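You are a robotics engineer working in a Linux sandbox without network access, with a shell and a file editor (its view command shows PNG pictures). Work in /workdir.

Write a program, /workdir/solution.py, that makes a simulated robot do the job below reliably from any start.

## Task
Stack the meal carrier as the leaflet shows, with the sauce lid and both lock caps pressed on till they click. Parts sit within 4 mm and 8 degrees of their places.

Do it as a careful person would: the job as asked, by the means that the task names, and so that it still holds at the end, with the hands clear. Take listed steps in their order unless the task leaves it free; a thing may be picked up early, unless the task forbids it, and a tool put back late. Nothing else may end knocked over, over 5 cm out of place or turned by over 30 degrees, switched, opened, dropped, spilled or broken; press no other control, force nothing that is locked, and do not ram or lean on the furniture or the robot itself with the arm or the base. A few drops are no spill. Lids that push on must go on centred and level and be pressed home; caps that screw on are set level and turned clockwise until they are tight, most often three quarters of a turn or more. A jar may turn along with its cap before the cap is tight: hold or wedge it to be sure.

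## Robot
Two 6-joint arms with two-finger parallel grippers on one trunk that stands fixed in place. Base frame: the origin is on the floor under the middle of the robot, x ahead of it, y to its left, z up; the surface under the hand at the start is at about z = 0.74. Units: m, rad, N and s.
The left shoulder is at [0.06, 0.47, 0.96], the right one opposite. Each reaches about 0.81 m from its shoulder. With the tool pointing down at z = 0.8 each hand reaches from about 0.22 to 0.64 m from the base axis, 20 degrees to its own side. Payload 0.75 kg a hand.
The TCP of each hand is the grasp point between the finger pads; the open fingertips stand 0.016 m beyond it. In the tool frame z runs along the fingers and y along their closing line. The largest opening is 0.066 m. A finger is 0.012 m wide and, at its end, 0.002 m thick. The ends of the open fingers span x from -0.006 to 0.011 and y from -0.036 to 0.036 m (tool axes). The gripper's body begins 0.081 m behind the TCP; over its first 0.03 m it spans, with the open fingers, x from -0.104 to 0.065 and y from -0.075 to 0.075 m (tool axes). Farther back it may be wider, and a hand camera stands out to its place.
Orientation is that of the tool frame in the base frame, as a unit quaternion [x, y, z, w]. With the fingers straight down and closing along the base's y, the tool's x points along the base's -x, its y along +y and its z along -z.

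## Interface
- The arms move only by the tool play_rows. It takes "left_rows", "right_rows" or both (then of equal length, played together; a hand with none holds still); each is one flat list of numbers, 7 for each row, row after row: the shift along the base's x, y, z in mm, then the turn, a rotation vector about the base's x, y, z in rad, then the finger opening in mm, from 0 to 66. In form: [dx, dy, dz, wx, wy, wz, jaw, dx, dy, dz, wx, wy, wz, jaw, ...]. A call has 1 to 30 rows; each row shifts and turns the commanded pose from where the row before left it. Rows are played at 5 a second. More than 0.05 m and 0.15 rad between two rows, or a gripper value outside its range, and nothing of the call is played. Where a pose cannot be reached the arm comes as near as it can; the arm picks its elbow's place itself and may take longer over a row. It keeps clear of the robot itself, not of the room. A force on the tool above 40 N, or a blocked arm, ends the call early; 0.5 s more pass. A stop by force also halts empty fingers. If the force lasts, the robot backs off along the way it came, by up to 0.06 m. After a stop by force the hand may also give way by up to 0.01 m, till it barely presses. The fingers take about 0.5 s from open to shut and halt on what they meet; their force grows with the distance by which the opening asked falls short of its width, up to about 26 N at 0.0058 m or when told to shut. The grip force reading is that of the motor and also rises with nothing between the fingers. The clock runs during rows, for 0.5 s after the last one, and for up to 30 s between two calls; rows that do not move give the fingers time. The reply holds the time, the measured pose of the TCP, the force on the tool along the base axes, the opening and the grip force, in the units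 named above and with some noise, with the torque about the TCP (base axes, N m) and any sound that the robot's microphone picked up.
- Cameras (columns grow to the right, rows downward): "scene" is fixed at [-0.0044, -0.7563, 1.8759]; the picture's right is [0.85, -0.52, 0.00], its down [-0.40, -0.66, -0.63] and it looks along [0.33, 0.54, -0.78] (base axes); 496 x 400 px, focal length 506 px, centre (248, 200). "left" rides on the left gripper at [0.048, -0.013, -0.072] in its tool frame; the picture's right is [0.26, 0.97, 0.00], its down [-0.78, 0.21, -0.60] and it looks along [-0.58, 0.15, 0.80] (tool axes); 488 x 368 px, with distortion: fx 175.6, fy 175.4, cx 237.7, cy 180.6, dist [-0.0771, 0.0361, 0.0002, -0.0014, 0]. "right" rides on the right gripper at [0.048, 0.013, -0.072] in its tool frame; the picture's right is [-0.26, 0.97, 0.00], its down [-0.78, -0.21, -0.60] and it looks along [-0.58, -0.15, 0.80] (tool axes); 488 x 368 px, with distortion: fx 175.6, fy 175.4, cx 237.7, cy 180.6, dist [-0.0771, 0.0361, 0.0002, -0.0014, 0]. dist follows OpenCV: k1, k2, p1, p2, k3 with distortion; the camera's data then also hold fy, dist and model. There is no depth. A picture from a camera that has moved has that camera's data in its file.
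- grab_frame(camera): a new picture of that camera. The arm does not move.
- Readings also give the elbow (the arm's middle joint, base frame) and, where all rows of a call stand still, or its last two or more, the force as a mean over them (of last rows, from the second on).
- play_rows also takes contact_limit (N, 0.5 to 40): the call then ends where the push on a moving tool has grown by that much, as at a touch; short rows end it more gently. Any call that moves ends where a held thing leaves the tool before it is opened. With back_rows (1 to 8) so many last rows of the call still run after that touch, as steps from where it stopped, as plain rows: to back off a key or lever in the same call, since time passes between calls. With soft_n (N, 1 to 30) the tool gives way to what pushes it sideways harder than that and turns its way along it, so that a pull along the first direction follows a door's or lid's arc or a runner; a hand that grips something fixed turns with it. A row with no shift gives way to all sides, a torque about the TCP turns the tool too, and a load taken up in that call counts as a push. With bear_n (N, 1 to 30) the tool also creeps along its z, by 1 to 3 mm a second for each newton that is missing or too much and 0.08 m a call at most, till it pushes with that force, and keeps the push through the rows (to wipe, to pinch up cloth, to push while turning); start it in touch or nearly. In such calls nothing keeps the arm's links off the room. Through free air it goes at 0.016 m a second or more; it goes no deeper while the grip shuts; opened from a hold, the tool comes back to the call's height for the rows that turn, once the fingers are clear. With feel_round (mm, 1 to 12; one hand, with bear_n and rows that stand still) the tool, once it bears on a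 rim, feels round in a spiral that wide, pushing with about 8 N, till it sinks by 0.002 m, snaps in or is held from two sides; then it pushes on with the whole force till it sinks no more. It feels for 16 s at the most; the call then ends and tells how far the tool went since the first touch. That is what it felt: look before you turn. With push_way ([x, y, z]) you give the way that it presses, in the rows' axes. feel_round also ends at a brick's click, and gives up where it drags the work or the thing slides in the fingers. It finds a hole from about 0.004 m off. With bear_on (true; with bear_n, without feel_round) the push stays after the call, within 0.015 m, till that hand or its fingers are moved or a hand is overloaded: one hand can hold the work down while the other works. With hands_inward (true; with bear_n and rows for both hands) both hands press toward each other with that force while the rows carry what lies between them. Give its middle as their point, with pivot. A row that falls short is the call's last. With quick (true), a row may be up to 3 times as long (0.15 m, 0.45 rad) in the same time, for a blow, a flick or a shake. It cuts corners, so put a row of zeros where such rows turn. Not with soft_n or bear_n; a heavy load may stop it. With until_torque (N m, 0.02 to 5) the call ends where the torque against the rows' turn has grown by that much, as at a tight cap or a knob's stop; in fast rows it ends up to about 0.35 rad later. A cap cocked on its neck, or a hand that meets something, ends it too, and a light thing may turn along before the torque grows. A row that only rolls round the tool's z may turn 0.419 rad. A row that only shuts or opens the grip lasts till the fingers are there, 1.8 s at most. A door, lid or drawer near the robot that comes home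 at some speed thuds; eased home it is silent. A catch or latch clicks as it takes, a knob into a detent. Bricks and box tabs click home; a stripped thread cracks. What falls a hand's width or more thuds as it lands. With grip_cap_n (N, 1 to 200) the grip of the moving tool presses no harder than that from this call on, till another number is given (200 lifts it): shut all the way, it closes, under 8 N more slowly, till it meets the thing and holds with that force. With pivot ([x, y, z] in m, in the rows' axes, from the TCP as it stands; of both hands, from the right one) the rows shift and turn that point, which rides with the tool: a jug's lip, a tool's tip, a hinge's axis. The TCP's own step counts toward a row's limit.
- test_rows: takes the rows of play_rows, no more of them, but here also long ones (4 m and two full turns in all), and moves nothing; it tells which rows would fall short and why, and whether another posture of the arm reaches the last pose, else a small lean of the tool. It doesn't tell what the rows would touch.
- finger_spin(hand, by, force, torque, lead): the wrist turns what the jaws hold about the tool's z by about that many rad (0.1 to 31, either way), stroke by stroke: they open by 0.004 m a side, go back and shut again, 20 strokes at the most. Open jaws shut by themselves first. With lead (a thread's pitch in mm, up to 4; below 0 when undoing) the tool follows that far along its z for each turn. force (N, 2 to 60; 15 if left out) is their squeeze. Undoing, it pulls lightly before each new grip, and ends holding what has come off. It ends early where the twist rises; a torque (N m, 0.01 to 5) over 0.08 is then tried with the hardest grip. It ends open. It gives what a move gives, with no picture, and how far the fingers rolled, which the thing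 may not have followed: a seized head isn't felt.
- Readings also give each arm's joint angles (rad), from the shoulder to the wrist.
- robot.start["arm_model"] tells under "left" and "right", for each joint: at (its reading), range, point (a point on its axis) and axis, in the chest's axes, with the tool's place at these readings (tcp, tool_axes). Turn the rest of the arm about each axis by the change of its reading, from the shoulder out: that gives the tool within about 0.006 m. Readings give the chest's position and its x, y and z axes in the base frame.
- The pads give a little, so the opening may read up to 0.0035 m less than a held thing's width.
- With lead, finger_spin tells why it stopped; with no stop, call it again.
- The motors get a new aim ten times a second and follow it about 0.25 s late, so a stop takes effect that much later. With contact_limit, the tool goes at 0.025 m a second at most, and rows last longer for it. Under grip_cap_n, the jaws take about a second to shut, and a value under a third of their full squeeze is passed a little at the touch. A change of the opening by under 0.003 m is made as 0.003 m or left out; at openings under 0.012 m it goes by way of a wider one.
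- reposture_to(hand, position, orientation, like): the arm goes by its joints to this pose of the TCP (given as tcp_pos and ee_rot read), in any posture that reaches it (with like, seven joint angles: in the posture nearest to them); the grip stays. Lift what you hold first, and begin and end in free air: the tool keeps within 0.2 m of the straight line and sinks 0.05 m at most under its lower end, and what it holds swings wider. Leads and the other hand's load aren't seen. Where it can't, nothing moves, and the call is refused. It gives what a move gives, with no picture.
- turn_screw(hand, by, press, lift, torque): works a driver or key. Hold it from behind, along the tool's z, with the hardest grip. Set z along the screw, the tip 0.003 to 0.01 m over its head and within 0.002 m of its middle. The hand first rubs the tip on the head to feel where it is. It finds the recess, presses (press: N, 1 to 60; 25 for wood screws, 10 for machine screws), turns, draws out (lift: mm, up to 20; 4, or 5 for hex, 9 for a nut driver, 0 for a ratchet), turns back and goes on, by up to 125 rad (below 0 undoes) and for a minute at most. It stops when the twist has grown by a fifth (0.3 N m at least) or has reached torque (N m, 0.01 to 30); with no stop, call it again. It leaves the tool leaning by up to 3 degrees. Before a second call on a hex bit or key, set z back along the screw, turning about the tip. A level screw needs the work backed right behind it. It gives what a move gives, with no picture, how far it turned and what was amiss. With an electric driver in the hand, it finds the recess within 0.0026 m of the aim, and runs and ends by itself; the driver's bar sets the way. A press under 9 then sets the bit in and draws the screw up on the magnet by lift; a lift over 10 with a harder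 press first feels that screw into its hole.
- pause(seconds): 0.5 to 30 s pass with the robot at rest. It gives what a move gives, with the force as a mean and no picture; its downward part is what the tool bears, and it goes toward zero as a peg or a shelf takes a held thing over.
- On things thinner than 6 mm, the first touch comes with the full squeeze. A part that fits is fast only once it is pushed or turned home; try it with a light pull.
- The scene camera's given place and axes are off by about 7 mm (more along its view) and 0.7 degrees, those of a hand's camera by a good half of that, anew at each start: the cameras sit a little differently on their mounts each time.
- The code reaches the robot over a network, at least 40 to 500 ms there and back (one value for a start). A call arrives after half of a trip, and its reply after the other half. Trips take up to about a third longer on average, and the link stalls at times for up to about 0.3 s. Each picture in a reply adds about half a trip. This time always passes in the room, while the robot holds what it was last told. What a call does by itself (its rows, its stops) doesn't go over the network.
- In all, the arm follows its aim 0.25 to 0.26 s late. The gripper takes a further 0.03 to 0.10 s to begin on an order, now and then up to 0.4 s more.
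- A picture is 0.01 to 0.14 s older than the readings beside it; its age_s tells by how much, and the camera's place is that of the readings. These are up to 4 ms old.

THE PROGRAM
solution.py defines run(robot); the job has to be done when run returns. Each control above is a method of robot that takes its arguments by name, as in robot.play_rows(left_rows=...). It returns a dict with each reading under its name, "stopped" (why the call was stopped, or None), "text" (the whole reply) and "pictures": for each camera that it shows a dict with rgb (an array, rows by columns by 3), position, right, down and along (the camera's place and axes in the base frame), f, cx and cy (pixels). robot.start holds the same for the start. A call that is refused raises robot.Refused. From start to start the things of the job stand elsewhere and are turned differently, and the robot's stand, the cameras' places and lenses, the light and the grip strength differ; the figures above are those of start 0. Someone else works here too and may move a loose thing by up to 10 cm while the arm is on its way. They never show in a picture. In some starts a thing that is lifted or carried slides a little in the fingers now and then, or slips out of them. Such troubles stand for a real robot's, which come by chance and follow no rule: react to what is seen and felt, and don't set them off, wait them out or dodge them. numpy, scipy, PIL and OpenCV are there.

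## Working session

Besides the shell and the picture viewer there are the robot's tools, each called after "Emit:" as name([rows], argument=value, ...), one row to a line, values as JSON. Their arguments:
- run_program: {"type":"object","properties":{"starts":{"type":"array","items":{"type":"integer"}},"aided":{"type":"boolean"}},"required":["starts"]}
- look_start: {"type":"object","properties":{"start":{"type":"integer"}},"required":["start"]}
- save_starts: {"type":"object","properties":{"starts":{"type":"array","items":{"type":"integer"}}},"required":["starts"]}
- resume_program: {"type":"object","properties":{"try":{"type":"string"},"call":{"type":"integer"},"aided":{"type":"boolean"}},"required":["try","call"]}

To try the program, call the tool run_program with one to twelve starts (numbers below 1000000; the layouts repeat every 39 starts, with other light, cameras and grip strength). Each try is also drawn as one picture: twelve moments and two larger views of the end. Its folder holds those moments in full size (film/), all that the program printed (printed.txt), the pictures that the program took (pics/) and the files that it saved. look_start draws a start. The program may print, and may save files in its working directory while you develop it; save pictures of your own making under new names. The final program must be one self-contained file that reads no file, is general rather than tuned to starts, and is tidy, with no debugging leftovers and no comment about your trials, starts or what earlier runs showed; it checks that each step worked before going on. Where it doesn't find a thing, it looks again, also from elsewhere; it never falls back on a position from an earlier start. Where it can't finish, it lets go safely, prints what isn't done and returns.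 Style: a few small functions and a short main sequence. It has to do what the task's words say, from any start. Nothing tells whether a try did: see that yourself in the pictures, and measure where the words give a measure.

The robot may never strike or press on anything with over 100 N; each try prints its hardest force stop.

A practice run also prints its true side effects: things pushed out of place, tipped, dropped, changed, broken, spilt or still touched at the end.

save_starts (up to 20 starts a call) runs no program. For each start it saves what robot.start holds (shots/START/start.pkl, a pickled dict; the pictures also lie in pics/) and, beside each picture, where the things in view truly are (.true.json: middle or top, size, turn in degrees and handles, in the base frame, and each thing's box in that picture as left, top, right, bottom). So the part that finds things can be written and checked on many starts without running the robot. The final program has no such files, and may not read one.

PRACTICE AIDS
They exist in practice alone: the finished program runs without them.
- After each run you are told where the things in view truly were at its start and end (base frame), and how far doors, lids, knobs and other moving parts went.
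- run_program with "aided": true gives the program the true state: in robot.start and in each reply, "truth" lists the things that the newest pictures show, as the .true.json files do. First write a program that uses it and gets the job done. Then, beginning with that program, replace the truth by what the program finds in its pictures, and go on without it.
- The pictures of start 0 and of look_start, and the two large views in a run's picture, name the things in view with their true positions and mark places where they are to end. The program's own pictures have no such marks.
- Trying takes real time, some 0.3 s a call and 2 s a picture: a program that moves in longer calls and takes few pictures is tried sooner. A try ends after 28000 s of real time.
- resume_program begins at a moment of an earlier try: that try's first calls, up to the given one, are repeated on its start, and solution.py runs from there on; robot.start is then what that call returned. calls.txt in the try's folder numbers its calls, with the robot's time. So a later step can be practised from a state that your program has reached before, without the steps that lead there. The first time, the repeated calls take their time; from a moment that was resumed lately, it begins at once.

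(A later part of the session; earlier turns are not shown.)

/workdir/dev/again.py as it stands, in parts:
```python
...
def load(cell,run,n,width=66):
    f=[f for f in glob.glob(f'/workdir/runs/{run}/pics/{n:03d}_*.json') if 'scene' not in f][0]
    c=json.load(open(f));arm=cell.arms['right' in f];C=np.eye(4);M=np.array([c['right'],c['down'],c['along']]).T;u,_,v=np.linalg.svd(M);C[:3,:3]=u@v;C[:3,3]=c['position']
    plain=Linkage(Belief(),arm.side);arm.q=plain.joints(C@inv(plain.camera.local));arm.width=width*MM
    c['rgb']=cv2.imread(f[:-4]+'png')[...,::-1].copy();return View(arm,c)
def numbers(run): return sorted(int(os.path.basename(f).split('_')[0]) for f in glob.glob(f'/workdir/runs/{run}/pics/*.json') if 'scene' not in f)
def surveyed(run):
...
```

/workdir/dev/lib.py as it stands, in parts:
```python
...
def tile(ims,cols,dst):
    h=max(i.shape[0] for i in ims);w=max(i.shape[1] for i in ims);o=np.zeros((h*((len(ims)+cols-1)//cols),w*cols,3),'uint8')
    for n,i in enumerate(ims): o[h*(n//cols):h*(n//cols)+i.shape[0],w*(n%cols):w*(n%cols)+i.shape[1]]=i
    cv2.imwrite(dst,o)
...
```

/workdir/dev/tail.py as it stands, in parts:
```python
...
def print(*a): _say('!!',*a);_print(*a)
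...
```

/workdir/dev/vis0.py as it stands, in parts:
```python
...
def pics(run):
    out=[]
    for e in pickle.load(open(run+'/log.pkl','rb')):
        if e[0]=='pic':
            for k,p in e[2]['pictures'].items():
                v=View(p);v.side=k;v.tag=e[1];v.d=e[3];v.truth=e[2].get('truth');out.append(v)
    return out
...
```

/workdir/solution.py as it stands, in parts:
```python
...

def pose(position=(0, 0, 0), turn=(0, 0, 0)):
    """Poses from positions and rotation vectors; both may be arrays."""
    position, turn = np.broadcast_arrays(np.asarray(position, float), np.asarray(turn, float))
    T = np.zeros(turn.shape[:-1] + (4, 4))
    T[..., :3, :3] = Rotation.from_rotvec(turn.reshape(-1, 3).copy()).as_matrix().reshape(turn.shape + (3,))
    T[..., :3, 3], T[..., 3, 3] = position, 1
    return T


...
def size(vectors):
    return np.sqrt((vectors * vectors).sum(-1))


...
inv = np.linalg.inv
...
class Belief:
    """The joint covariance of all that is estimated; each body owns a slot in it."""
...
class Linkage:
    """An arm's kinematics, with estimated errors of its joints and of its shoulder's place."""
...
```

Emit:
run_program(starts=[399,400,401,402,403,404,405,406,407])

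```text
start 399: the program ran to its end; ended at 1301 s after 635 calls; force stops 0; side effects: none; picture: runs/041_start399/film.png
truly, at the start (base frame, m): carrier frame middle [0.506, 0.064, 0.839], turned 109.0 degrees; blue carrier pot middle [0.314, 0.249, 0.767], turned -118.0 degrees; yellow carrier pot middle [0.515, 0.254, 0.767], turned -168.0 degrees; red carrier pot middle [0.477, 0.438, 0.767], turned -10.0 degrees; carrier lid middle [0.356, -0.136, 0.748], turned -89.0 degrees; carrier lid middle [0.49, -0.135, 0.748], turned -90.0 degrees; carrier lid middle [0.316, -0.304, 0.748], turned -95.0 degrees; pot divider middle [0.535, -0.31, 0.766], turned -90.0 degrees; sauce tub middle [0.667, -0.329, 0.754], turned -65.0 degrees; carrier handle middle [0.311, 0.035, 0.762], turned -121.0 degrees; sauce lid middle [0.617, -0.149, 0.745], turned -114.0 degrees; lock cap middle [0.33, -0.422, 0.75], turned 167.0 degrees; lock cap middle [0.469, -0.223, 0.75], turned 52.0 degrees; drying board middle [0.485, -0.31, 0.751], turned -90.0 degrees
truly, at the end (base frame, m): carrier frame middle [0.312, 0.003, 0.839], turned 26.0 degrees; blue carrier pot middle [0.312, 0.002, 0.772], turned 26.0 degrees; yellow carrier pot middle [0.313, 0.003, 0.829], turned -153.0 degrees; red carrier pot middle [0.313, 0.003, 0.886], turned 26.0 degrees; carrier lid middle [0.313, 0.004, 0.851], turned -93.0 degrees; carrier lid middle [0.313, 0.003, 0.908], turned -111.0 degrees; carrier lid middle [0.312, 0.002, 0.794], turned -159.0 degrees; carrier handle middle [0.312, 0.002, 0.938], turned -154.0 degrees; lock cap middle [0.248, -0.029, 0.935], turned -50.0 degrees; lock cap middle [0.375, 0.035, 0.935], turned -18.0 degrees; white pizza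 box lid flap middle [0.4, -0.625, 0.741], turned to 0.0 degrees (shut 90.0, open 0.0); drying board middle [0.485, -0.31, 0.751], turned -90.0 degrees; white pizza box left lid wing middle [0.304, -0.722, 0.741], turned to 0.0 degrees (shut 90.0, open 0.0); white pizza box lid middle [0.4, -0.725, 0.741], turned to 0.0 degrees (shut 90.0, open 0.0)
truly, parts that move: white pizza box lid flap turns from 90 (shut) to 0 (open) degrees: 0 at the start, 0 to 0 on the way, 0 at the end; white pizza box left lid wing turns from 90 (shut) to 0 (open) degrees: 0 at the start, 0 to 0 on the way, 0 at the end; white pizza box right lid wing turns from 90 (shut) to 0 (open) degrees: 0 at the start, 0 to 0 on the way, 0 at the end; white pizza box lid turns from 90 (shut) to 0 (open) degrees: 0 at the start, 0 to 0 on the way, 0 at the end
handle: it slipped out of the fingers
handle: it is not where it was
handle: there is no free way
lock cap: it slipped out of the fingers

start 400: the program ran to its end; ended at 1008 s after 568 calls; force stops 0; side effects: none; picture: runs/041_start400/film.png
truly, at the start (base frame, m): carrier frame middle [0.612, 0.103, 0.839], turned -78.0 degrees; blue carrier pot middle [0.341, 0.276, 0.767], turned -94.0 degrees; yellow carrier pot middle [0.58, 0.29, 0.767], turned -175.0 degrees; red carrier pot middle [0.46, 0.497, 0.767], turned 51.0 degrees; carrier lid middle [0.344, -0.096, 0.748], turned -87.0 degrees; carrier lid middle [0.577, -0.068, 0.748], turned -90.0 degrees; carrier lid middle [0.355, -0.24, 0.748], turned -90.0 degrees; pot divider middle [0.576, -0.243, 0.766], turned -94.0 degrees; sauce tub middle [0.685, -0.114, 0.754], turned 128.0 degrees; carrier handle middle [0.408, 0.085, 0.762],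 turned 85.0 degrees; sauce lid middle [0.685, -0.186, 0.745], turned 84.0 degrees; lock cap middle [0.59, -0.343, 0.75], turned -53.0 degrees; lock cap middle [0.356, -0.37, 0.75], turned 84.0 degrees; drying board middle [0.526, -0.24, 0.751], turned -94.0 degrees
truly, at the end (base frame, m): carrier frame middle [0.326, 0.003, 0.839], turned -165.0 degrees; blue carrier pot middle [0.327, 0.003, 0.772], turned 15.0 degrees; yellow carrier pot middle [0.326, 0.002, 0.829], turned -165.0 degrees; red carrier pot middle [0.327, 0.003, 0.886], turned -165.0 degrees; carrier lid middle [0.328, 0.003, 0.794], turned -104.0 degrees; carrier lid middle [0.327, 0.003, 0.908], turned -15.0 degrees; carrier lid middle [0.325, 0.002, 0.851], turned -136.0 degrees; carrier handle middle [0.326, 0.002, 0.938], turned -165.0 degrees; lock cap middle [0.395, 0.021, 0.935], turned -70.0 degrees; lock cap middle [0.258, -0.015, 0.935], turned -7.0 degrees; white pizza box lid flap middle [0.45, -0.575, 0.741], turned to 0.0 degrees (shut 90.0, open 0.0); white pizza box left lid wing middle [0.354, -0.672, 0.741], turned to 0.0 degrees (shut 90.0, open 0.0); white pizza box lid middle [0.45, -0.676, 0.741], turned to 0.0 degrees (shut 90.0, open 0.0); drying board middle [0.527, -0.24, 0.751], turned -94.0 degrees
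truly, parts that move: white pizza box lid flap turns from 90 (shut) to 0 (open) degrees: 0 at the start, 0 to 0 on the way, 0 at the end; white pizza box left lid wing turns from 90 (shut) to 0 (open) degrees: 0 at the start, 0 to 0 on the way, 0 at the end; white pizza box lid turns from 90 (shut) to 0 (open) degrees: 0 at the start, 0 to 0 on the way, 0 at the end; white pizza box right lid wing turns from 90 (shut) to 0 (open) degrees: 0 at the start, 0 to 0 on the way, 0 at the end

start 401: the program ran to its end; ended at 1068 s after 564 calls; force stops 0; side effects: none; picture: runs/041_start401/film.png
truly, at the start (base frame, m): carrier frame middle [0.604, 0.11, 0.839], turned -178.0 degrees; blue carrier pot middle [0.357, 0.287, 0.767], turned -104.0 degrees; yellow carrier pot middle [0.616, 0.306, 0.767], turned 18.0 degrees; red carrier pot middle [0.431, 0.484, 0.767], turned 169.0 degrees; carrier lid middle [0.372, -0.156, 0.748], turned -84.0 degrees; carrier lid middle [0.523, -0.088, 0.748], turned -89.0 degrees; carrier lid middle [0.358, -0.376, 0.748], turned 27.0 degrees; pot divider middle [0.585, -0.26, 0.766], turned -90.0 degrees; sauce tub middle [0.467, 0.044, 0.754], turned 116.0 degrees; carrier handle middle [0.37, 0.087, 0.762], turned -82.0 degrees; sauce lid middle [0.485, -0.339, 0.753], turned 104.0 degrees; lock cap middle [0.699, -0.192, 0.75], turned 36.0 degrees; lock cap middle [0.643, -0.129, 0.75], turned -108.0 degrees; drying board middle [0.535, -0.26, 0.751], turned -90.0 degrees
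truly, at the end (base frame, m): carrier frame middle [0.314, 0.008, 0.839], turned -159.0 degrees; blue carrier pot middle [0.314, 0.007, 0.772], turned 21.0 degrees; yellow carrier pot middle [0.314, 0.007, 0.829], turned 21.0 degrees; red carrier pot middle [0.314, 0.008, 0.886], turned -159.0 degrees; carrier lid middle [0.314, 0.007, 0.851], turned -99.0 degrees; carrier lid middle [0.315, 0.008, 0.908], turned -55.0 degrees; carrier lid middle [0.314, 0.007, 0.794], turned -43.0 degrees; carrier handle middle [0.314, 0.008, 0.938], turned -160.0 degrees; lock cap middle [0.247, -0.017, 0.935], turned 56.0 degrees; lock cap middle [0.38, 0.033, 0.935], turned -136.0 degrees; white pizza box lid flap middle [0.45, -0.575, 0.741], turned to 0.0 degrees (shut 90.0, open 0.0); white pizza box left lid wing middle [0.354, -0.672, 0.741], turned to 0.0 degrees (shut 90.0, open 0.0); white pizza box lid middle [0.45, -0.675, 0.741], turned to 0.0 degrees (shut 90.0, open 0.0); drying board middle [0.534, -0.26, 0.751], turned -90.0 degrees
truly, parts that move: white pizza box lid flap turns from 90 (shut) to 0 (open) degrees: 0 at the start, 0 to 0 on the way, 0 at the end; white pizza box left lid wing turns from 90 (shut) to 0 (open) degrees: 0 at the start, 0 to 0 on the way, 0 at the end; white pizza box lid turns from 90 (shut) to 0 (open) degrees: 0 at the start, 0 to 0 on the way, 0 at the end; white pizza box right lid wing turns from 90 (shut) to 0 (open) degrees: 0 at the start, 0 to 0 on the way, 0 at the end; white pizza box back wall turns from 90 (shut) to 0 (open) degrees: -0 at the start, -0 to -0 on the way, -0 at the end
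sauce lid: it is not where it was
handle: it slipped out of the fingers

start 402: the program ran to its end; ended at 1049 s after 569 calls; force stops 0; side effects: none; picture: runs/041_start402/film.png
truly, at the start (base frame, m): carrier frame middle [0.546, 0.045, 0.839], turned -170.0 degrees; blue carrier pot middle [0.373, 0.24, 0.767], turned -87.0 degrees; yellow carrier pot middle [0.518, 0.226, 0.767], turned 95.0 degrees; red carrier pot middle [0.551, 0.422, 0.767], turned -157.0 degrees; carrier lid middle [0.334, -0.14, 0.748], turned -86.0 degrees; carrier lid middle [0.516, -0.123, 0.748], turned -77.0 degrees; carrier lid middle [0.362, -0.292, 0.748], turned -88.0 degrees; pot divider middle [0.582, -0.313, 0.766], turned -85.0 degrees; sauce tub middle [0.702, -0.236, 0.754], turned 131.0 degrees; carrier handle middle [0.319, 0.037, 0.762], turned 92.0 degrees; sauce lid middle [0.333, -0.424, 0.745], turned -41.0 degrees; lock cap middle [0.407, 0.043, 0.75], turned -67.0 degrees; lock cap middle [0.631, -0.113, 0.75], turned -58.0 degrees; drying board middle [0.532, -0.317, 0.751], turned -85.0 degrees; meal carrier leaflet middle [0.805, 0.117, 0.873], turned -94.0 degrees
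truly, at the end (base frame, m): carrier frame middle [0.319, 0.004, 0.839], turned -169.0 degrees; blue carrier pot middle [0.32, 0.004, 0.772], turned 12.0 degrees; yellow carrier pot middle [0.319, 0.003, 0.829], turned 12.0 degrees; red carrier pot middle [0.32, 0.005, 0.886], turned -169.0 degrees; carrier lid middle [0.32, 0.004, 0.794], turned -134.0 degrees; carrier lid middle [0.32, 0.006, 0.908], turned -51.0 degrees; carrier lid middle [0.32, 0.003, 0.851], turned -167.0 degrees; carrier handle middle [0.319, 0.005, 0.938], turned 11.0 degrees; lock cap middle [0.249, -0.01, 0.935], turned -18.0 degrees; white pizza box lid flap middle [0.45, -0.625, 0.741], turned to 0.0 degrees (shut 90.0, open 0.0); drying board middle [0.534, -0.317, 0.751], turned -85.0 degrees; white pizza box left lid wing middle [0.354, -0.722, 0.741], turned to 0.0 degrees (shut 90.0, open 0.0); white pizza box lid middle [0.45, -0.725, 0.741], turned to 0.0 degrees (shut 90.0, open 0.0)
truly, parts that move: white pizza box lid flap turns from 90 (shut) to 0 (open) degrees: 0 at the start, 0 to 0 on the way, 0 at the end; white pizza box left lid wing turns from 90 (shut) to 0 (open) degrees: 0 at the start, 0 to 0 on the way, 0 at the end; white pizza box lid turns from 90 (shut) to 0 (open) degrees: 0 at the start, 0 to 0 on the way, 0 at the end; white pizza box right lid wing turns from 90 (shut) to 0 (open) degrees: 0 at the start, 0 to 0 on the way, 0 at the end

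start 403: the program ran to its end; ended at 1074 s after 566 calls; force stops 0; side effects: none; picture: runs/041_start403/film.png
truly, at the start (base frame, m): carrier frame middle [0.515, -0.005, 0.839], turned -16.0 degrees; blue carrier pot middle [0.386, 0.216, 0.767], turned -97.0 degrees; yellow carrier pot middle [0.585, 0.221, 0.767], turned 164.0 degrees; red carrier pot middle [0.469, 0.393, 0.767], turned 4.0 degrees; carrier lid middle [0.377, -0.181, 0.748], turned -90.0 degrees; carrier lid middle [0.55, -0.172, 0.748], turned -178.0 degrees; carrier lid middle [0.375, -0.319, 0.748], turned -2.0 degrees; pot divider middle [0.675, -0.334, 0.766], turned -91.0 degrees; sauce tub middle [0.622, -0.494, 0.754], turned 178.0 degrees; carrier handle middle [0.336, -0.018, 0.762], turned -82.0 degrees; sauce lid middle [0.656, -0.141, 0.745], turned 16.0 degrees; lock cap middle [0.454, -0.446, 0.75], turned 159.0 degrees; lock cap middle [0.315, -0.416, 0.75], turned -122.0 degrees; drying board middle [0.625, -0.333, 0.751], turned -91.0 degrees
truly, at the end (base frame, m): carrier frame middle [0.325, -0.004, 0.839], turned -2.0 degrees; blue carrier pot middle [0.325, -0.004, 0.772], turned -2.0 degrees; yellow carrier pot middle [0.325, -0.005, 0.829], turned 178.0 degrees; red carrier pot middle [0.326, -0.004, 0.886], turned 178.0 degrees; carrier lid middle [0.325, -0.006, 0.851], turned -123.0 degrees; carrier lid middle [0.325, -0.004, 0.794], turned -163.0 degrees; carrier lid middle [0.326, -0.003, 0.908], turned -173.0 degrees; carrier handle middle [0.325, -0.004, 0.938], turned -2.0 degrees; lock cap middle [0.254, -0.001, 0.935], turned 145.0 degrees; white pizza box lid flap middle [0.45, -0.675, 0.741], turned to 0.0 degrees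 (shut 90.0, open 0.0)
truly, parts that move: white pizza box lid flap turns from 90 (shut) to 0 (open) degrees: 0 at the start, 0 to 0 on the way, 0 at the end; white pizza box right lid wing turns from 90 (shut) to 0 (open) degrees: 0 at the start, 0 to 0 on the way, 0 at the end; white pizza box lid turns from 90 (shut) to 0 (open) degrees: 0 at the start, 0 to 0 on the way, 0 at the end; white pizza box left lid wing turns from 90 (shut) to 0 (open) degrees: 0 at the start, 0 to 0 on the way, 0 at the end
handle: there is no free way
lid: it is not where it was

start 404: the program ran to its end; ended at 1077 s after 538 calls; force stops 0; side effects: none; picture: runs/041_start404/film.png
truly, at the start (base frame, m): carrier frame middle [0.565, 0.062, 0.839], turned 179.0 degrees; blue carrier pot middle [0.345, 0.218, 0.767], turned 76.0 degrees; yellow carrier pot middle [0.54, 0.274, 0.767], turned -104.0 degrees; red carrier pot middle [0.354, 0.43, 0.767], turned -126.0 degrees; carrier lid middle [0.314, -0.132, 0.748], turned -101.0 degrees; carrier lid middle [0.55, -0.102, 0.748], turned -17.0 degrees; carrier lid middle [0.3, -0.33, 0.748], turned -72.0 degrees; pot divider middle [0.535, -0.31, 0.766], turned -90.0 degrees; sauce tub middle [0.615, -0.233, 0.754], turned -12.0 degrees; carrier handle middle [0.384, 0.025, 0.762], turned -135.0 degrees; sauce lid middle [0.455, -0.464, 0.745], turned 142.0 degrees; lock cap middle [0.284, 0.014, 0.75], turned 79.0 degrees; lock cap middle [0.408, -0.396, 0.75], turned 22.0 degrees; drying board middle [0.485, -0.31, 0.751], turned -90.0 degrees
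truly, at the end (base frame, m): carrier frame middle [0.311, 0.006, 0.839], turned -168.0 degrees; blue carrier pot middle [0.312, 0.005, 0.772], turned -169.0 degrees; yellow carrier pot middle [0.312, 0.005, 0.829], turned -168.0 degrees; red carrier pot middle [0.311, 0.005, 0.886], turned 12.0 degrees; carrier lid middle [0.313, 0.006, 0.794], turned -150.0 degrees; carrier lid middle [0.312, 0.005, 0.851], turned 86.0 degrees; carrier lid middle [0.312, 0.004, 0.908], turned 90.0 degrees; carrier handle middle [0.311, 0.005, 0.938], turned -168.0 degrees; lock cap middle [0.242, -0.009, 0.935], turned -62.0 degrees; white pizza box lid flap middle [0.4, -0.625, 0.741], turned to 0.0 degrees (shut 90.0, open 0.0); drying board middle [0.484, -0.31, 0.751], turned -90.0 degrees; white pizza box left lid wing middle [0.304, -0.722, 0.741], turned to 0.0 degrees (shut 90.0, open 0.0); white pizza box lid middle [0.4, -0.725, 0.741], turned to 0.0 degrees (shut 90.0, open 0.0)
truly, parts that move: white pizza box lid flap turns from 90 (shut) to 0 (open) degrees: 0 at the start, 0 to 0 on the way, 0 at the end; white pizza box left lid wing turns from 90 (shut) to 0 (open) degrees: 0 at the start, 0 to 0 on the way, 0 at the end; white pizza box right lid wing turns from 90 (shut) to 0 (open) degrees: 0 at the start, 0 to 0 on the way, 0 at the end; white pizza box lid turns from 90 (shut) to 0 (open) degrees: 0 at the start, 0 to 0 on the way, 0 at the end

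start 405: the program ran to its end; ended at 859 s after 509 calls; force stops 0; side effects: none; picture: runs/041_start405/film.png
truly, at the start (base frame, m): carrier frame middle [0.52, -0.065, 0.839], turned -30.0 degrees; blue carrier pot middle [0.411, 0.143, 0.767], turned -99.0 degrees; yellow carrier pot middle [0.638, 0.146, 0.767], turned -94.0 degrees; red carrier pot middle [0.454, 0.337, 0.767], turned 19.0 degrees; carrier lid middle [0.344, -0.255, 0.748], turned -90.0 degrees; carrier lid middle [0.536, -0.236, 0.748], turned -89.0 degrees; carrier lid middle [0.364, -0.425, 0.748], turned -89.0 degrees; pot divider middle [0.581, -0.394, 0.766], turned -92.0 degrees; sauce tub middle [0.58, -0.534, 0.754], turned -86.0 degrees; carrier handle middle [0.383, -0.058, 0.762], turned -95.0 degrees; sauce lid middle [0.743, -0.302, 0.745], turned -72.0 degrees; lock cap middle [0.679, -0.211, 0.75], turned 35.0 degrees; lock cap middle [0.47, -0.464, 0.759], turned -46.0 degrees; drying board middle [0.531, -0.393, 0.751], turned -92.0 degrees
truly, at the end (base frame, m): carrier frame middle [0.313, 0.003, 0.839], turned -16.0 degrees; blue carrier pot middle [0.313, 0.002, 0.772], turned -16.0 degrees; yellow carrier pot middle [0.313, 0.002, 0.829], turned 164.0 degrees; red carrier pot middle [0.312, 0.003, 0.886], turned 165.0 degrees; carrier lid middle [0.314, 0.003, 0.851], turned -30.0 degrees; carrier lid middle [0.312, 0.003, 0.908], turned -89.0 degrees; carrier lid middle [0.313, 0.002, 0.794], turned -45.0 degrees; carrier handle middle [0.313, 0.004, 0.938], turned -16.0 degrees; lock cap middle [0.381, -0.016, 0.935], turned 125.0 degrees; lock cap middle [0.245, 0.023, 0.935], turned 74.0 degrees; drying board middle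 [0.53, -0.393, 0.751], turned -92.0 degrees; white pizza box lid flap middle [0.45, -0.725, 0.741], turned to 0.0 degrees (shut 90.0, open 0.0)
truly, parts that move: white pizza box lid flap turns from 90 (shut) to 0 (open) degrees: 0 at the start, 0 to 0 on the way, 0 at the end; white pizza box right lid wing turns from 90 (shut) to 0 (open) degrees: 0 at the start, 0 to 0 on the way, 0 at the end; white pizza box left lid wing turns from 90 (shut) to 0 (open) degrees: 0 at the start, 0 to 0 on the way, 0 at the end; white pizza box lid turns from 90 (shut) to 0 (open) degrees: 0 at the start, 0 to 0 on the way, 0 at the end

start 406: the program ran to its end; ended at 1199 s after 635 calls; force stops 0; side effects: none; picture: runs/041_start406/film.png
truly, at the start (base frame, m): carrier frame middle [0.51, -0.004, 0.839], turned -90.0 degrees; blue carrier pot middle [0.395, 0.187, 0.767], turned -91.0 degrees; yellow carrier pot middle [0.572, 0.162, 0.767], turned 173.0 degrees; red carrier pot middle [0.381, 0.38, 0.767], turned 179.0 degrees; carrier lid middle [0.367, -0.186, 0.748], turned -108.0 degrees; carrier lid middle [0.551, -0.191, 0.748], turned -60.0 degrees; carrier lid middle [0.338, -0.378, 0.748], turned -97.0 degrees; pot divider middle [0.585, -0.36, 0.766], turned -90.0 degrees; sauce tub middle [0.671, -0.179, 0.754], turned -168.0 degrees; carrier handle middle [0.344, -0.008, 0.762], turned 132.0 degrees; sauce lid middle [0.415, -0.499, 0.745], turned 63.0 degrees; lock cap middle [0.477, -0.363, 0.759], turned 157.0 degrees; lock cap middle [0.539, -0.387, 0.759], turned 129.0 degrees; drying board middle [0.535, -0.36, 0.751], turned -90.0 degrees
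truly, at the end (base frame, m): carrier frame middle [0.319, 0.007, 0.839], turned -13.0 degrees; blue carrier pot middle [0.32, 0.007, 0.772], turned -13.0 degrees; yellow carrier pot middle [0.318, 0.007, 0.829], turned 167.0 degrees; red carrier pot middle [0.32, 0.006, 0.886], turned -13.0 degrees; carrier lid middle [0.321, 0.006, 0.908], turned 118.0 degrees; carrier lid middle [0.32, 0.007, 0.794], turned -59.0 degrees; carrier lid middle [0.318, 0.007, 0.851], turned -79.0 degrees; carrier handle middle [0.32, 0.007, 0.938], turned -13.0 degrees; lock cap middle [0.25, 0.024, 0.935], turned -81.0 degrees; lock cap middle [0.388, -0.009, 0.935], turned -168.0 degrees; drying board middle [0.536, -0.36, 0.751], turned -90.0 degrees; white pizza box lid flap middle [0.45, -0.675, 0.741], turned to 0.0 degrees (shut 90.0, open 0.0)
truly, parts that move: white pizza box lid flap turns from 90 (shut) to 0 (open) degrees: 0 at the start, 0 to 0 on the way, 0 at the end; white pizza box right lid wing turns from 90 (shut) to 0 (open) degrees: 0 at the start, 0 to 0 on the way, 0 at the end; white pizza box lid turns from 90 (shut) to 0 (open) degrees: 0 at the start, 0 to 0 on the way, 0 at the end; white pizza box left lid wing turns from 90 (shut) to 0 (open) degrees: 0 at the start, 0 to 0 on the way, 0 at the end
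handle: it is not where it was
handle: there is no free way
blue pot: it slipped out of the fingers
blue pot: it slipped out of the fingers
blue pot: it slipped out of the fingers

start 407: the program ran to its end; ended at 1342 s after 599 calls; force stops 0; side effects: none; picture: runs/041_start407/film.png
truly, at the start (base frame, m): carrier frame middle [0.563, -0.009, 0.839], turned -10.0 degrees; blue carrier pot middle [0.352, 0.2, 0.767], turned -91.0 degrees; yellow carrier pot middle [0.604, 0.204, 0.767], turned -73.0 degrees; red carrier pot middle [0.505, 0.406, 0.767], turned 27.0 degrees; carrier lid middle [0.366, -0.233, 0.748], turned -92.0 degrees; carrier lid middle [0.526, -0.202, 0.748], turned -96.0 degrees; carrier lid middle [0.359, -0.436, 0.748], turned 5.0 degrees; pot divider middle [0.585, -0.36, 0.766], turned -90.0 degrees; sauce tub middle [0.667, -0.158, 0.754], turned -131.0 degrees; carrier handle middle [0.343, 0.0, 0.762], turned -78.0 degrees; sauce lid middle [0.707, -0.373, 0.745], turned -135.0 degrees; lock cap middle [0.583, -0.505, 0.75], turned -12.0 degrees; lock cap middle [0.478, -0.455, 0.749], turned 1.0 degrees; drying board middle [0.535, -0.36, 0.751], turned -90.0 degrees
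truly, at the end (base frame, m): carrier frame middle [0.32, -0.003, 0.839], turned -1.0 degrees; blue carrier pot middle [0.32, -0.002, 0.772], turned -1.0 degrees; yellow carrier pot middle [0.32, -0.002, 0.829], turned 179.0 degrees; red carrier pot middle [0.321, -0.003, 0.886], turned -1.0 degrees; carrier lid middle [0.321, -0.001, 0.851], turned -153.0 degrees; carrier lid middle [0.321, -0.001, 0.794], turned 8.0 degrees; carrier lid middle [0.321, -0.003, 0.908], turned -70.0 degrees; carrier handle middle [0.32, -0.003, 0.938], turned 179.0 degrees; lock cap middle [0.391, -0.003, 0.935], turned 44.0 degrees; lock cap middle [0.249, -0.002, 0.935], turned -165.0 degrees; drying board middle [0.534, -0.36, 0.751], turned -90.0 degrees; white pizza box lid flap middle [0.45, -0.675, 0.741], turned to 0.0 degrees (shut 90.0, open 0.0)
truly, parts that move: white pizza box lid flap turns from 90 (shut) to 0 (open) degrees: 0 at the start, 0 to 0 on the way, 0 at the end; white pizza box right lid wing turns from 90 (shut) to 0 (open) degrees: 0 at the start, 0 to 0 on the way, 0 at the end; white pizza box left lid wing turns from 90 (shut) to 0 (open) degrees: 0 at the start, 0 to 0 on the way, 0 at the end; white pizza box lid turns from 90 (shut) to 0 (open) degrees: 0 at the start, 0 to 0 on the way, 0 at the end
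sauce tub: it slipped out of the fingers
handle: it is not where it was
```

```bash
cd /workdir && cmp solution.py old/final_v12.py && cmp solution.py runs/041_start399/solution.py && echo same && cat > dev/endcheck.py <<'E'
"""for unlogged runs: hand-camera crops of the divider, the sauce lid and the finished top"""
from lib import *
import json
def project(c,P):
    p=np.array([c['right'],c['down'],c['along']])@(np.array(P)-c['position'])
    if p[2]<.02: return None,9
    px=cv2.projectPoints(p[None],np.zeros(3),np.zeros(3),np.array([[c['f'],0,c['cx']],[0,c['fy'],c['cy']],[0,0,1.]]),np.array(c['dist']))[0].ravel()
    return (px if 20<px[0]<468 and 20<px[1]<348 else None),size(p)
def crop(f,px,r,tag):
    im=cv2.copyMakeBorder(cv2.imread(f[:-4]+'png'),200,200,200,200,0);x,y=px.astype(int)+200
    im=cv2.resize(im[y-r:y+r,x-r:x+r],(250,250),interpolation=cv2.INTER_CUBIC);cv2.putText(im,tag,(3,14),0,.5,(0,0,255),1);return im
def tool(c,side):
    C=np.eye(4);C[:3,:3]=np.array([c['right'],c['down'],c['along']]).T;C[:3,3]=c['position'];return C@inv(Linkage(Belief(),side).camera.local)
ims=[]
for run,xy in eval(sys.argv[1]):
    F=[f for f in sorted(glob.glob(f'/workdir/runs/{run}/pics/*.json'),key=lambda f:int(os.path.basename(f).split('_')[0])) if 'scene' not in f]
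    C=[json.load(open(f)) for f in F]
    for f,c in list(zip(F,C))[-2:]:
        px,d=project(c,(*xy,.93))
        ims.append(crop(f,px if px is not None else np.array([244,184]),int(np.clip(24/d,60,170)),run[-3:]+' '+os.path.basename(f)[:5]))
tile(ims,6,'/workdir/v/ends.png')
E
python dev/endcheck.py "[('041_start%d'%s,xy) for s,xy in {399:(.312,.003),400:(.326,.003),401:(.314,.008),402:(.319,.004),403:(.325,-.004),404:(.311,.006),405:(.313,.003),406:(.319,.007),407:(.32,-.003)}.items()]"; ls runs/041_start402/film; python - <<'E'
import cv2,numpy as np
ims=[cv2.imread(f'/workdir/runs/041_start{s}/film.png')[600:1000,72:568] for s in (402,403,404)]
cv2.imwrite('/workdir/v/three.png',np.hstack(ims))
E
```

```text
same
00_0s.png
01_38s.png
02_95s.png
03_139s.png
04_178s.png
05_252s.png
06_319s.png
07_444s.png
08_564s.png
09_774s.png
10_907s.png
11_1049s.png
```

View /workdir/v/ends.png

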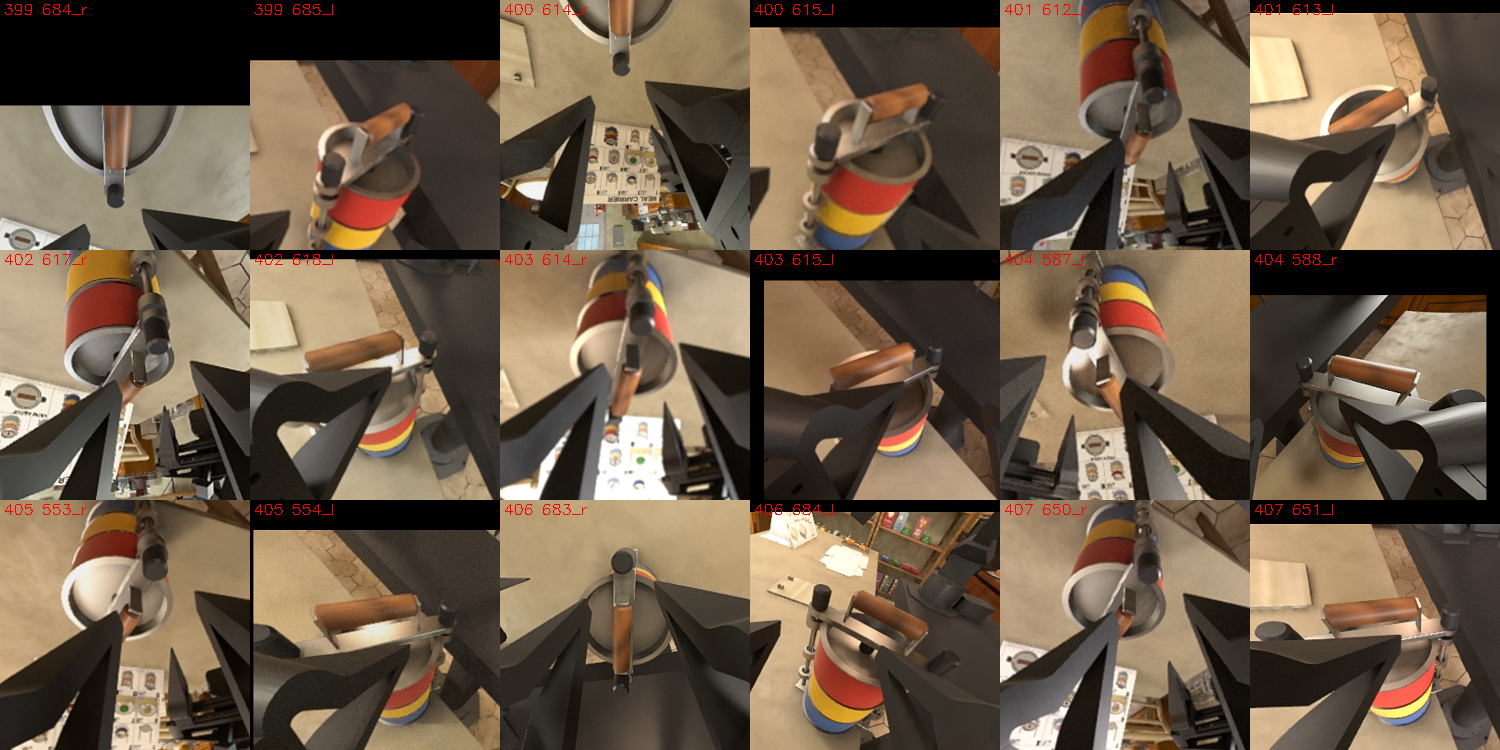

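View /workdir/v/three.png

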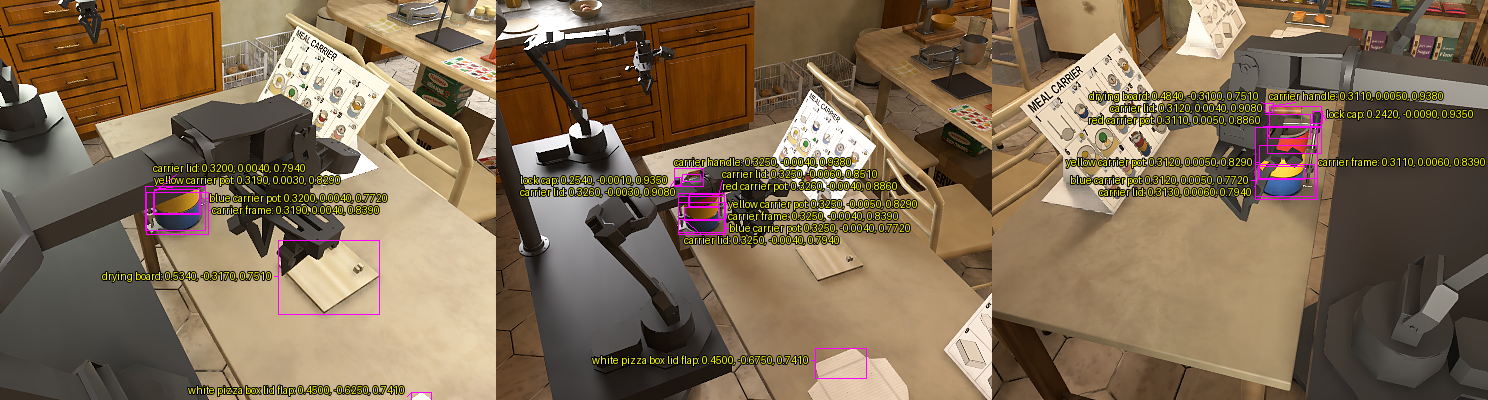

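```bash
cd /workdir; cmp solution.py old/final_v12.py && echo same; wc solution.py; ls; cat dev/pics.py; free -g
```

```text
same
 1883 11825 93770 solution.py
build.sh
data
dev
old
pics
runs
shots
solution.py
src
start0
tab.py
tab2.py
tab3.py
v
view.py
"""crop a run's pictures round a true place"""
from lib import *
import json
run,P,first,last=sys.argv[1],np.array(eval(sys.argv[2])),int(sys.argv[3]),int(sys.argv[4]);ims=[]
for f in sorted(glob.glob(f'/workdir/runs/{run}/pics/*.json')):
    n=int(os.path.basename(f).split('_')[0])
    if not first<=n<=last or 'scene' in f: continue
    c=json.load(open(f));R=np.array([c['right'],c['down'],c['along']]);p=R@(P-c['position'])
    if p[2]<.02: continue
    px=cv2.projectPoints(p[None],np.zeros(3),np.zeros(3),np.array([[c['f'],0,c['cx']],[0,c['fy'],c['cy']],[0,0,1.]]),np.array(c['dist']))[0].ravel()
    if not(0<px[0]<488 and 0<px[1]<368) or size(p)>.4: continue
    im=cv2.imread(f[:-4]+'png');im=cv2.copyMakeBorder(im,60,60,60,60,0);x,y=px.astype(int)+60
    im=cv2.resize(im[y-55:y+55,x-55:x+55],None,fx=2.4,fy=2.4,interpolation=cv2.INTER_CUBIC)
    cv2.putText(im,os.path.basename(f)[:5]+' %.0f'%(size(p)*1000),(3,14),0,.5,(0,0,255),1);ims.append(im)
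print(len(ims));tile(ims[:20],5,'/workdir/v/pics.png')
               total        used        free      shared  buff/cache   available
Mem:               3           0           3           0           0           3
Swap:              0           0           0
```

```bash
cd /workdir; for r in 402 403 404; do ls runs/041_start$r/pics | tail -n 2; done; 
python dev/pics.py 041_start402 "(.389,.018,.935)" $(( $(ls runs/041_start402/pics | tail -n1 | cut -d_ -f1 | sed 's/^0*//') - 19 )) 9999; cp v/pics.png v/p402.png
python dev/pics.py 041_start403 "(.396,-.006,.935)" $(( $(ls runs/041_start403/pics | tail -n1 | cut -d_ -f1 | sed 's/^0*//') - 19 )) 9999; cp v/pics.png v/p403.png
python dev/pics.py 041_start404 "(.380,.021,.935)" $(( $(ls runs/041_start404/pics | tail -n1 | cut -d_ -f1 | sed 's/^0*//') - 19 )) 9999; cp v/pics.png v/p404.png
python - <<'E'
import cv2,numpy as np
ims=[cv2.imread(f'/workdir/v/p{r}.png') for r in (402,403,404)]
print([i.shape for i in ims])
w=max(i.shape[1] for i in ims)
ims=[cv2.copyMakeBorder(i,0,8,0,w-i.shape[1],0,value=(255,255,255)) for i in ims]
cv2.imwrite('/workdir/v/pics3.png',np.vstack(ims))
E
```

```text
618_left.json
618_left.png
615_left.json
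615_left.png
588_right.json
588_right.png
8
8
4
[(528, 1320, 3), (528, 1320, 3), (264, 1320, 3)]
```

View /workdir/v/pics3.png

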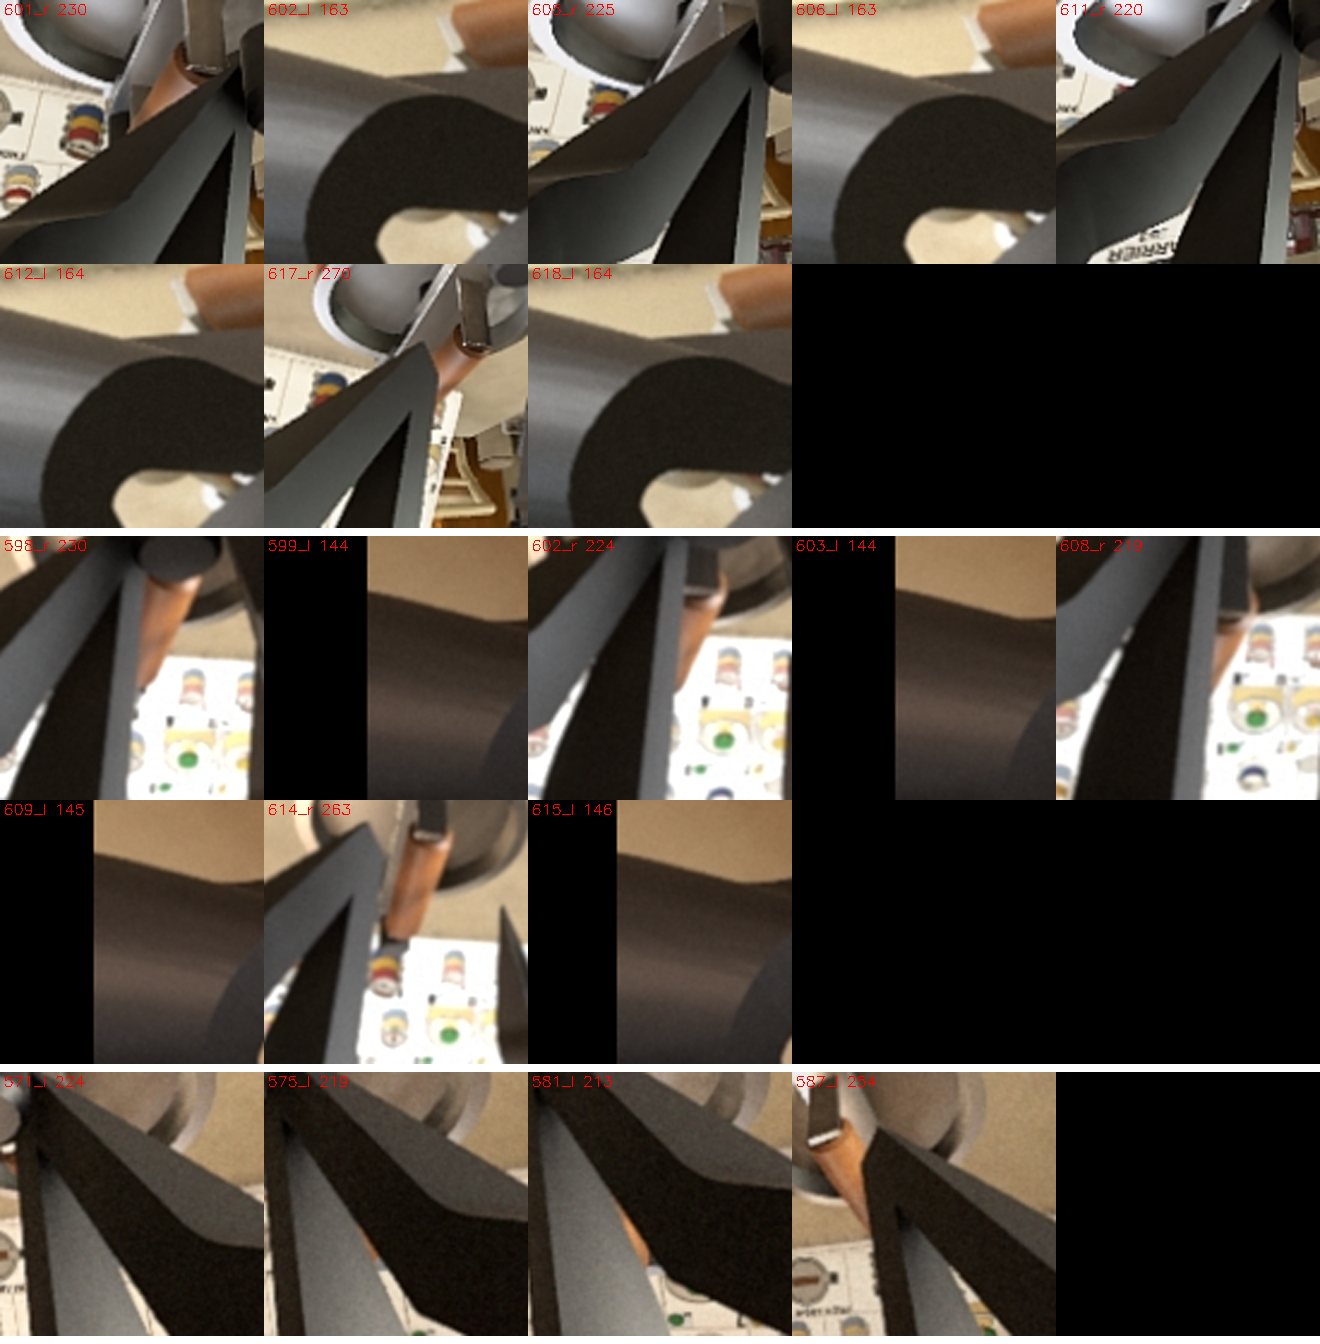

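```bash
cd /workdir; cat > dev/capcheck.py <<'E'
"""the last clear close views of a place"""
from lib import *
import json
ims=[]
for run,P,back in eval(sys.argv[1]):
    P=np.array(P);fs=[f for f in sorted(glob.glob(f'/workdir/runs/{run}/pics/*.json')) if 'scene' not in f]
    last=int(os.path.basename(fs[-1]).split('_')[0]);row=[]
    for f in fs:
        n=int(os.path.basename(f).split('_')[0])
        if not last-back[0]<=n<=last-back[1]: continue
        c=json.load(open(f));R=np.array([c['right'],c['down'],c['along']]);p=R@(P-c['position'])
        if p[2]<.02: continue
        px=cv2.projectPoints(p[None],np.zeros(3),np.zeros(3),np.array([[c['f'],0,c['cx']],[0,c['fy'],c['cy']],[0,0,1.]]),np.array(c['dist']))[0].ravel()
        if not(0<px[0]<488 and 0<px[1]<368) or size(p)>.3: continue
        im=cv2.imread(f[:-4]+'png');im=cv2.copyMakeBorder(im,60,60,60,60,0);x,y=px.astype(int)+60
        im=cv2.resize(im[y-45:y+45,x-45:x+45],(200,200),interpolation=cv2.INTER_CUBIC)
        cv2.putText(im,run[-3:]+' '+os.path.basename(f)[:5],(3,14),0,.5,(0,0,255),1);row.append(im)
    idx=np.linspace(0,len(row)-1,14).round().astype(int);ims+=[row[i] for i in idx]
tile(ims,7,'/workdir/v/pics.png')
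E
python dev/capcheck.py "[('041_start402',(.389,.018,.935),(110,18)),('041_start403',(.396,-.006,.935),(110,18)),('041_start404',(.380,.021,.935),(110,18))]"; for r in 402 403 404; do grep -n -i -E "click|snap" runs/041_start$r/calls.txt | tail -n 5 | cut -c1-200; done; ls runs/041_start402
```

```text
calls.txt
film
film.png
pics
printed.txt
solution.py
```

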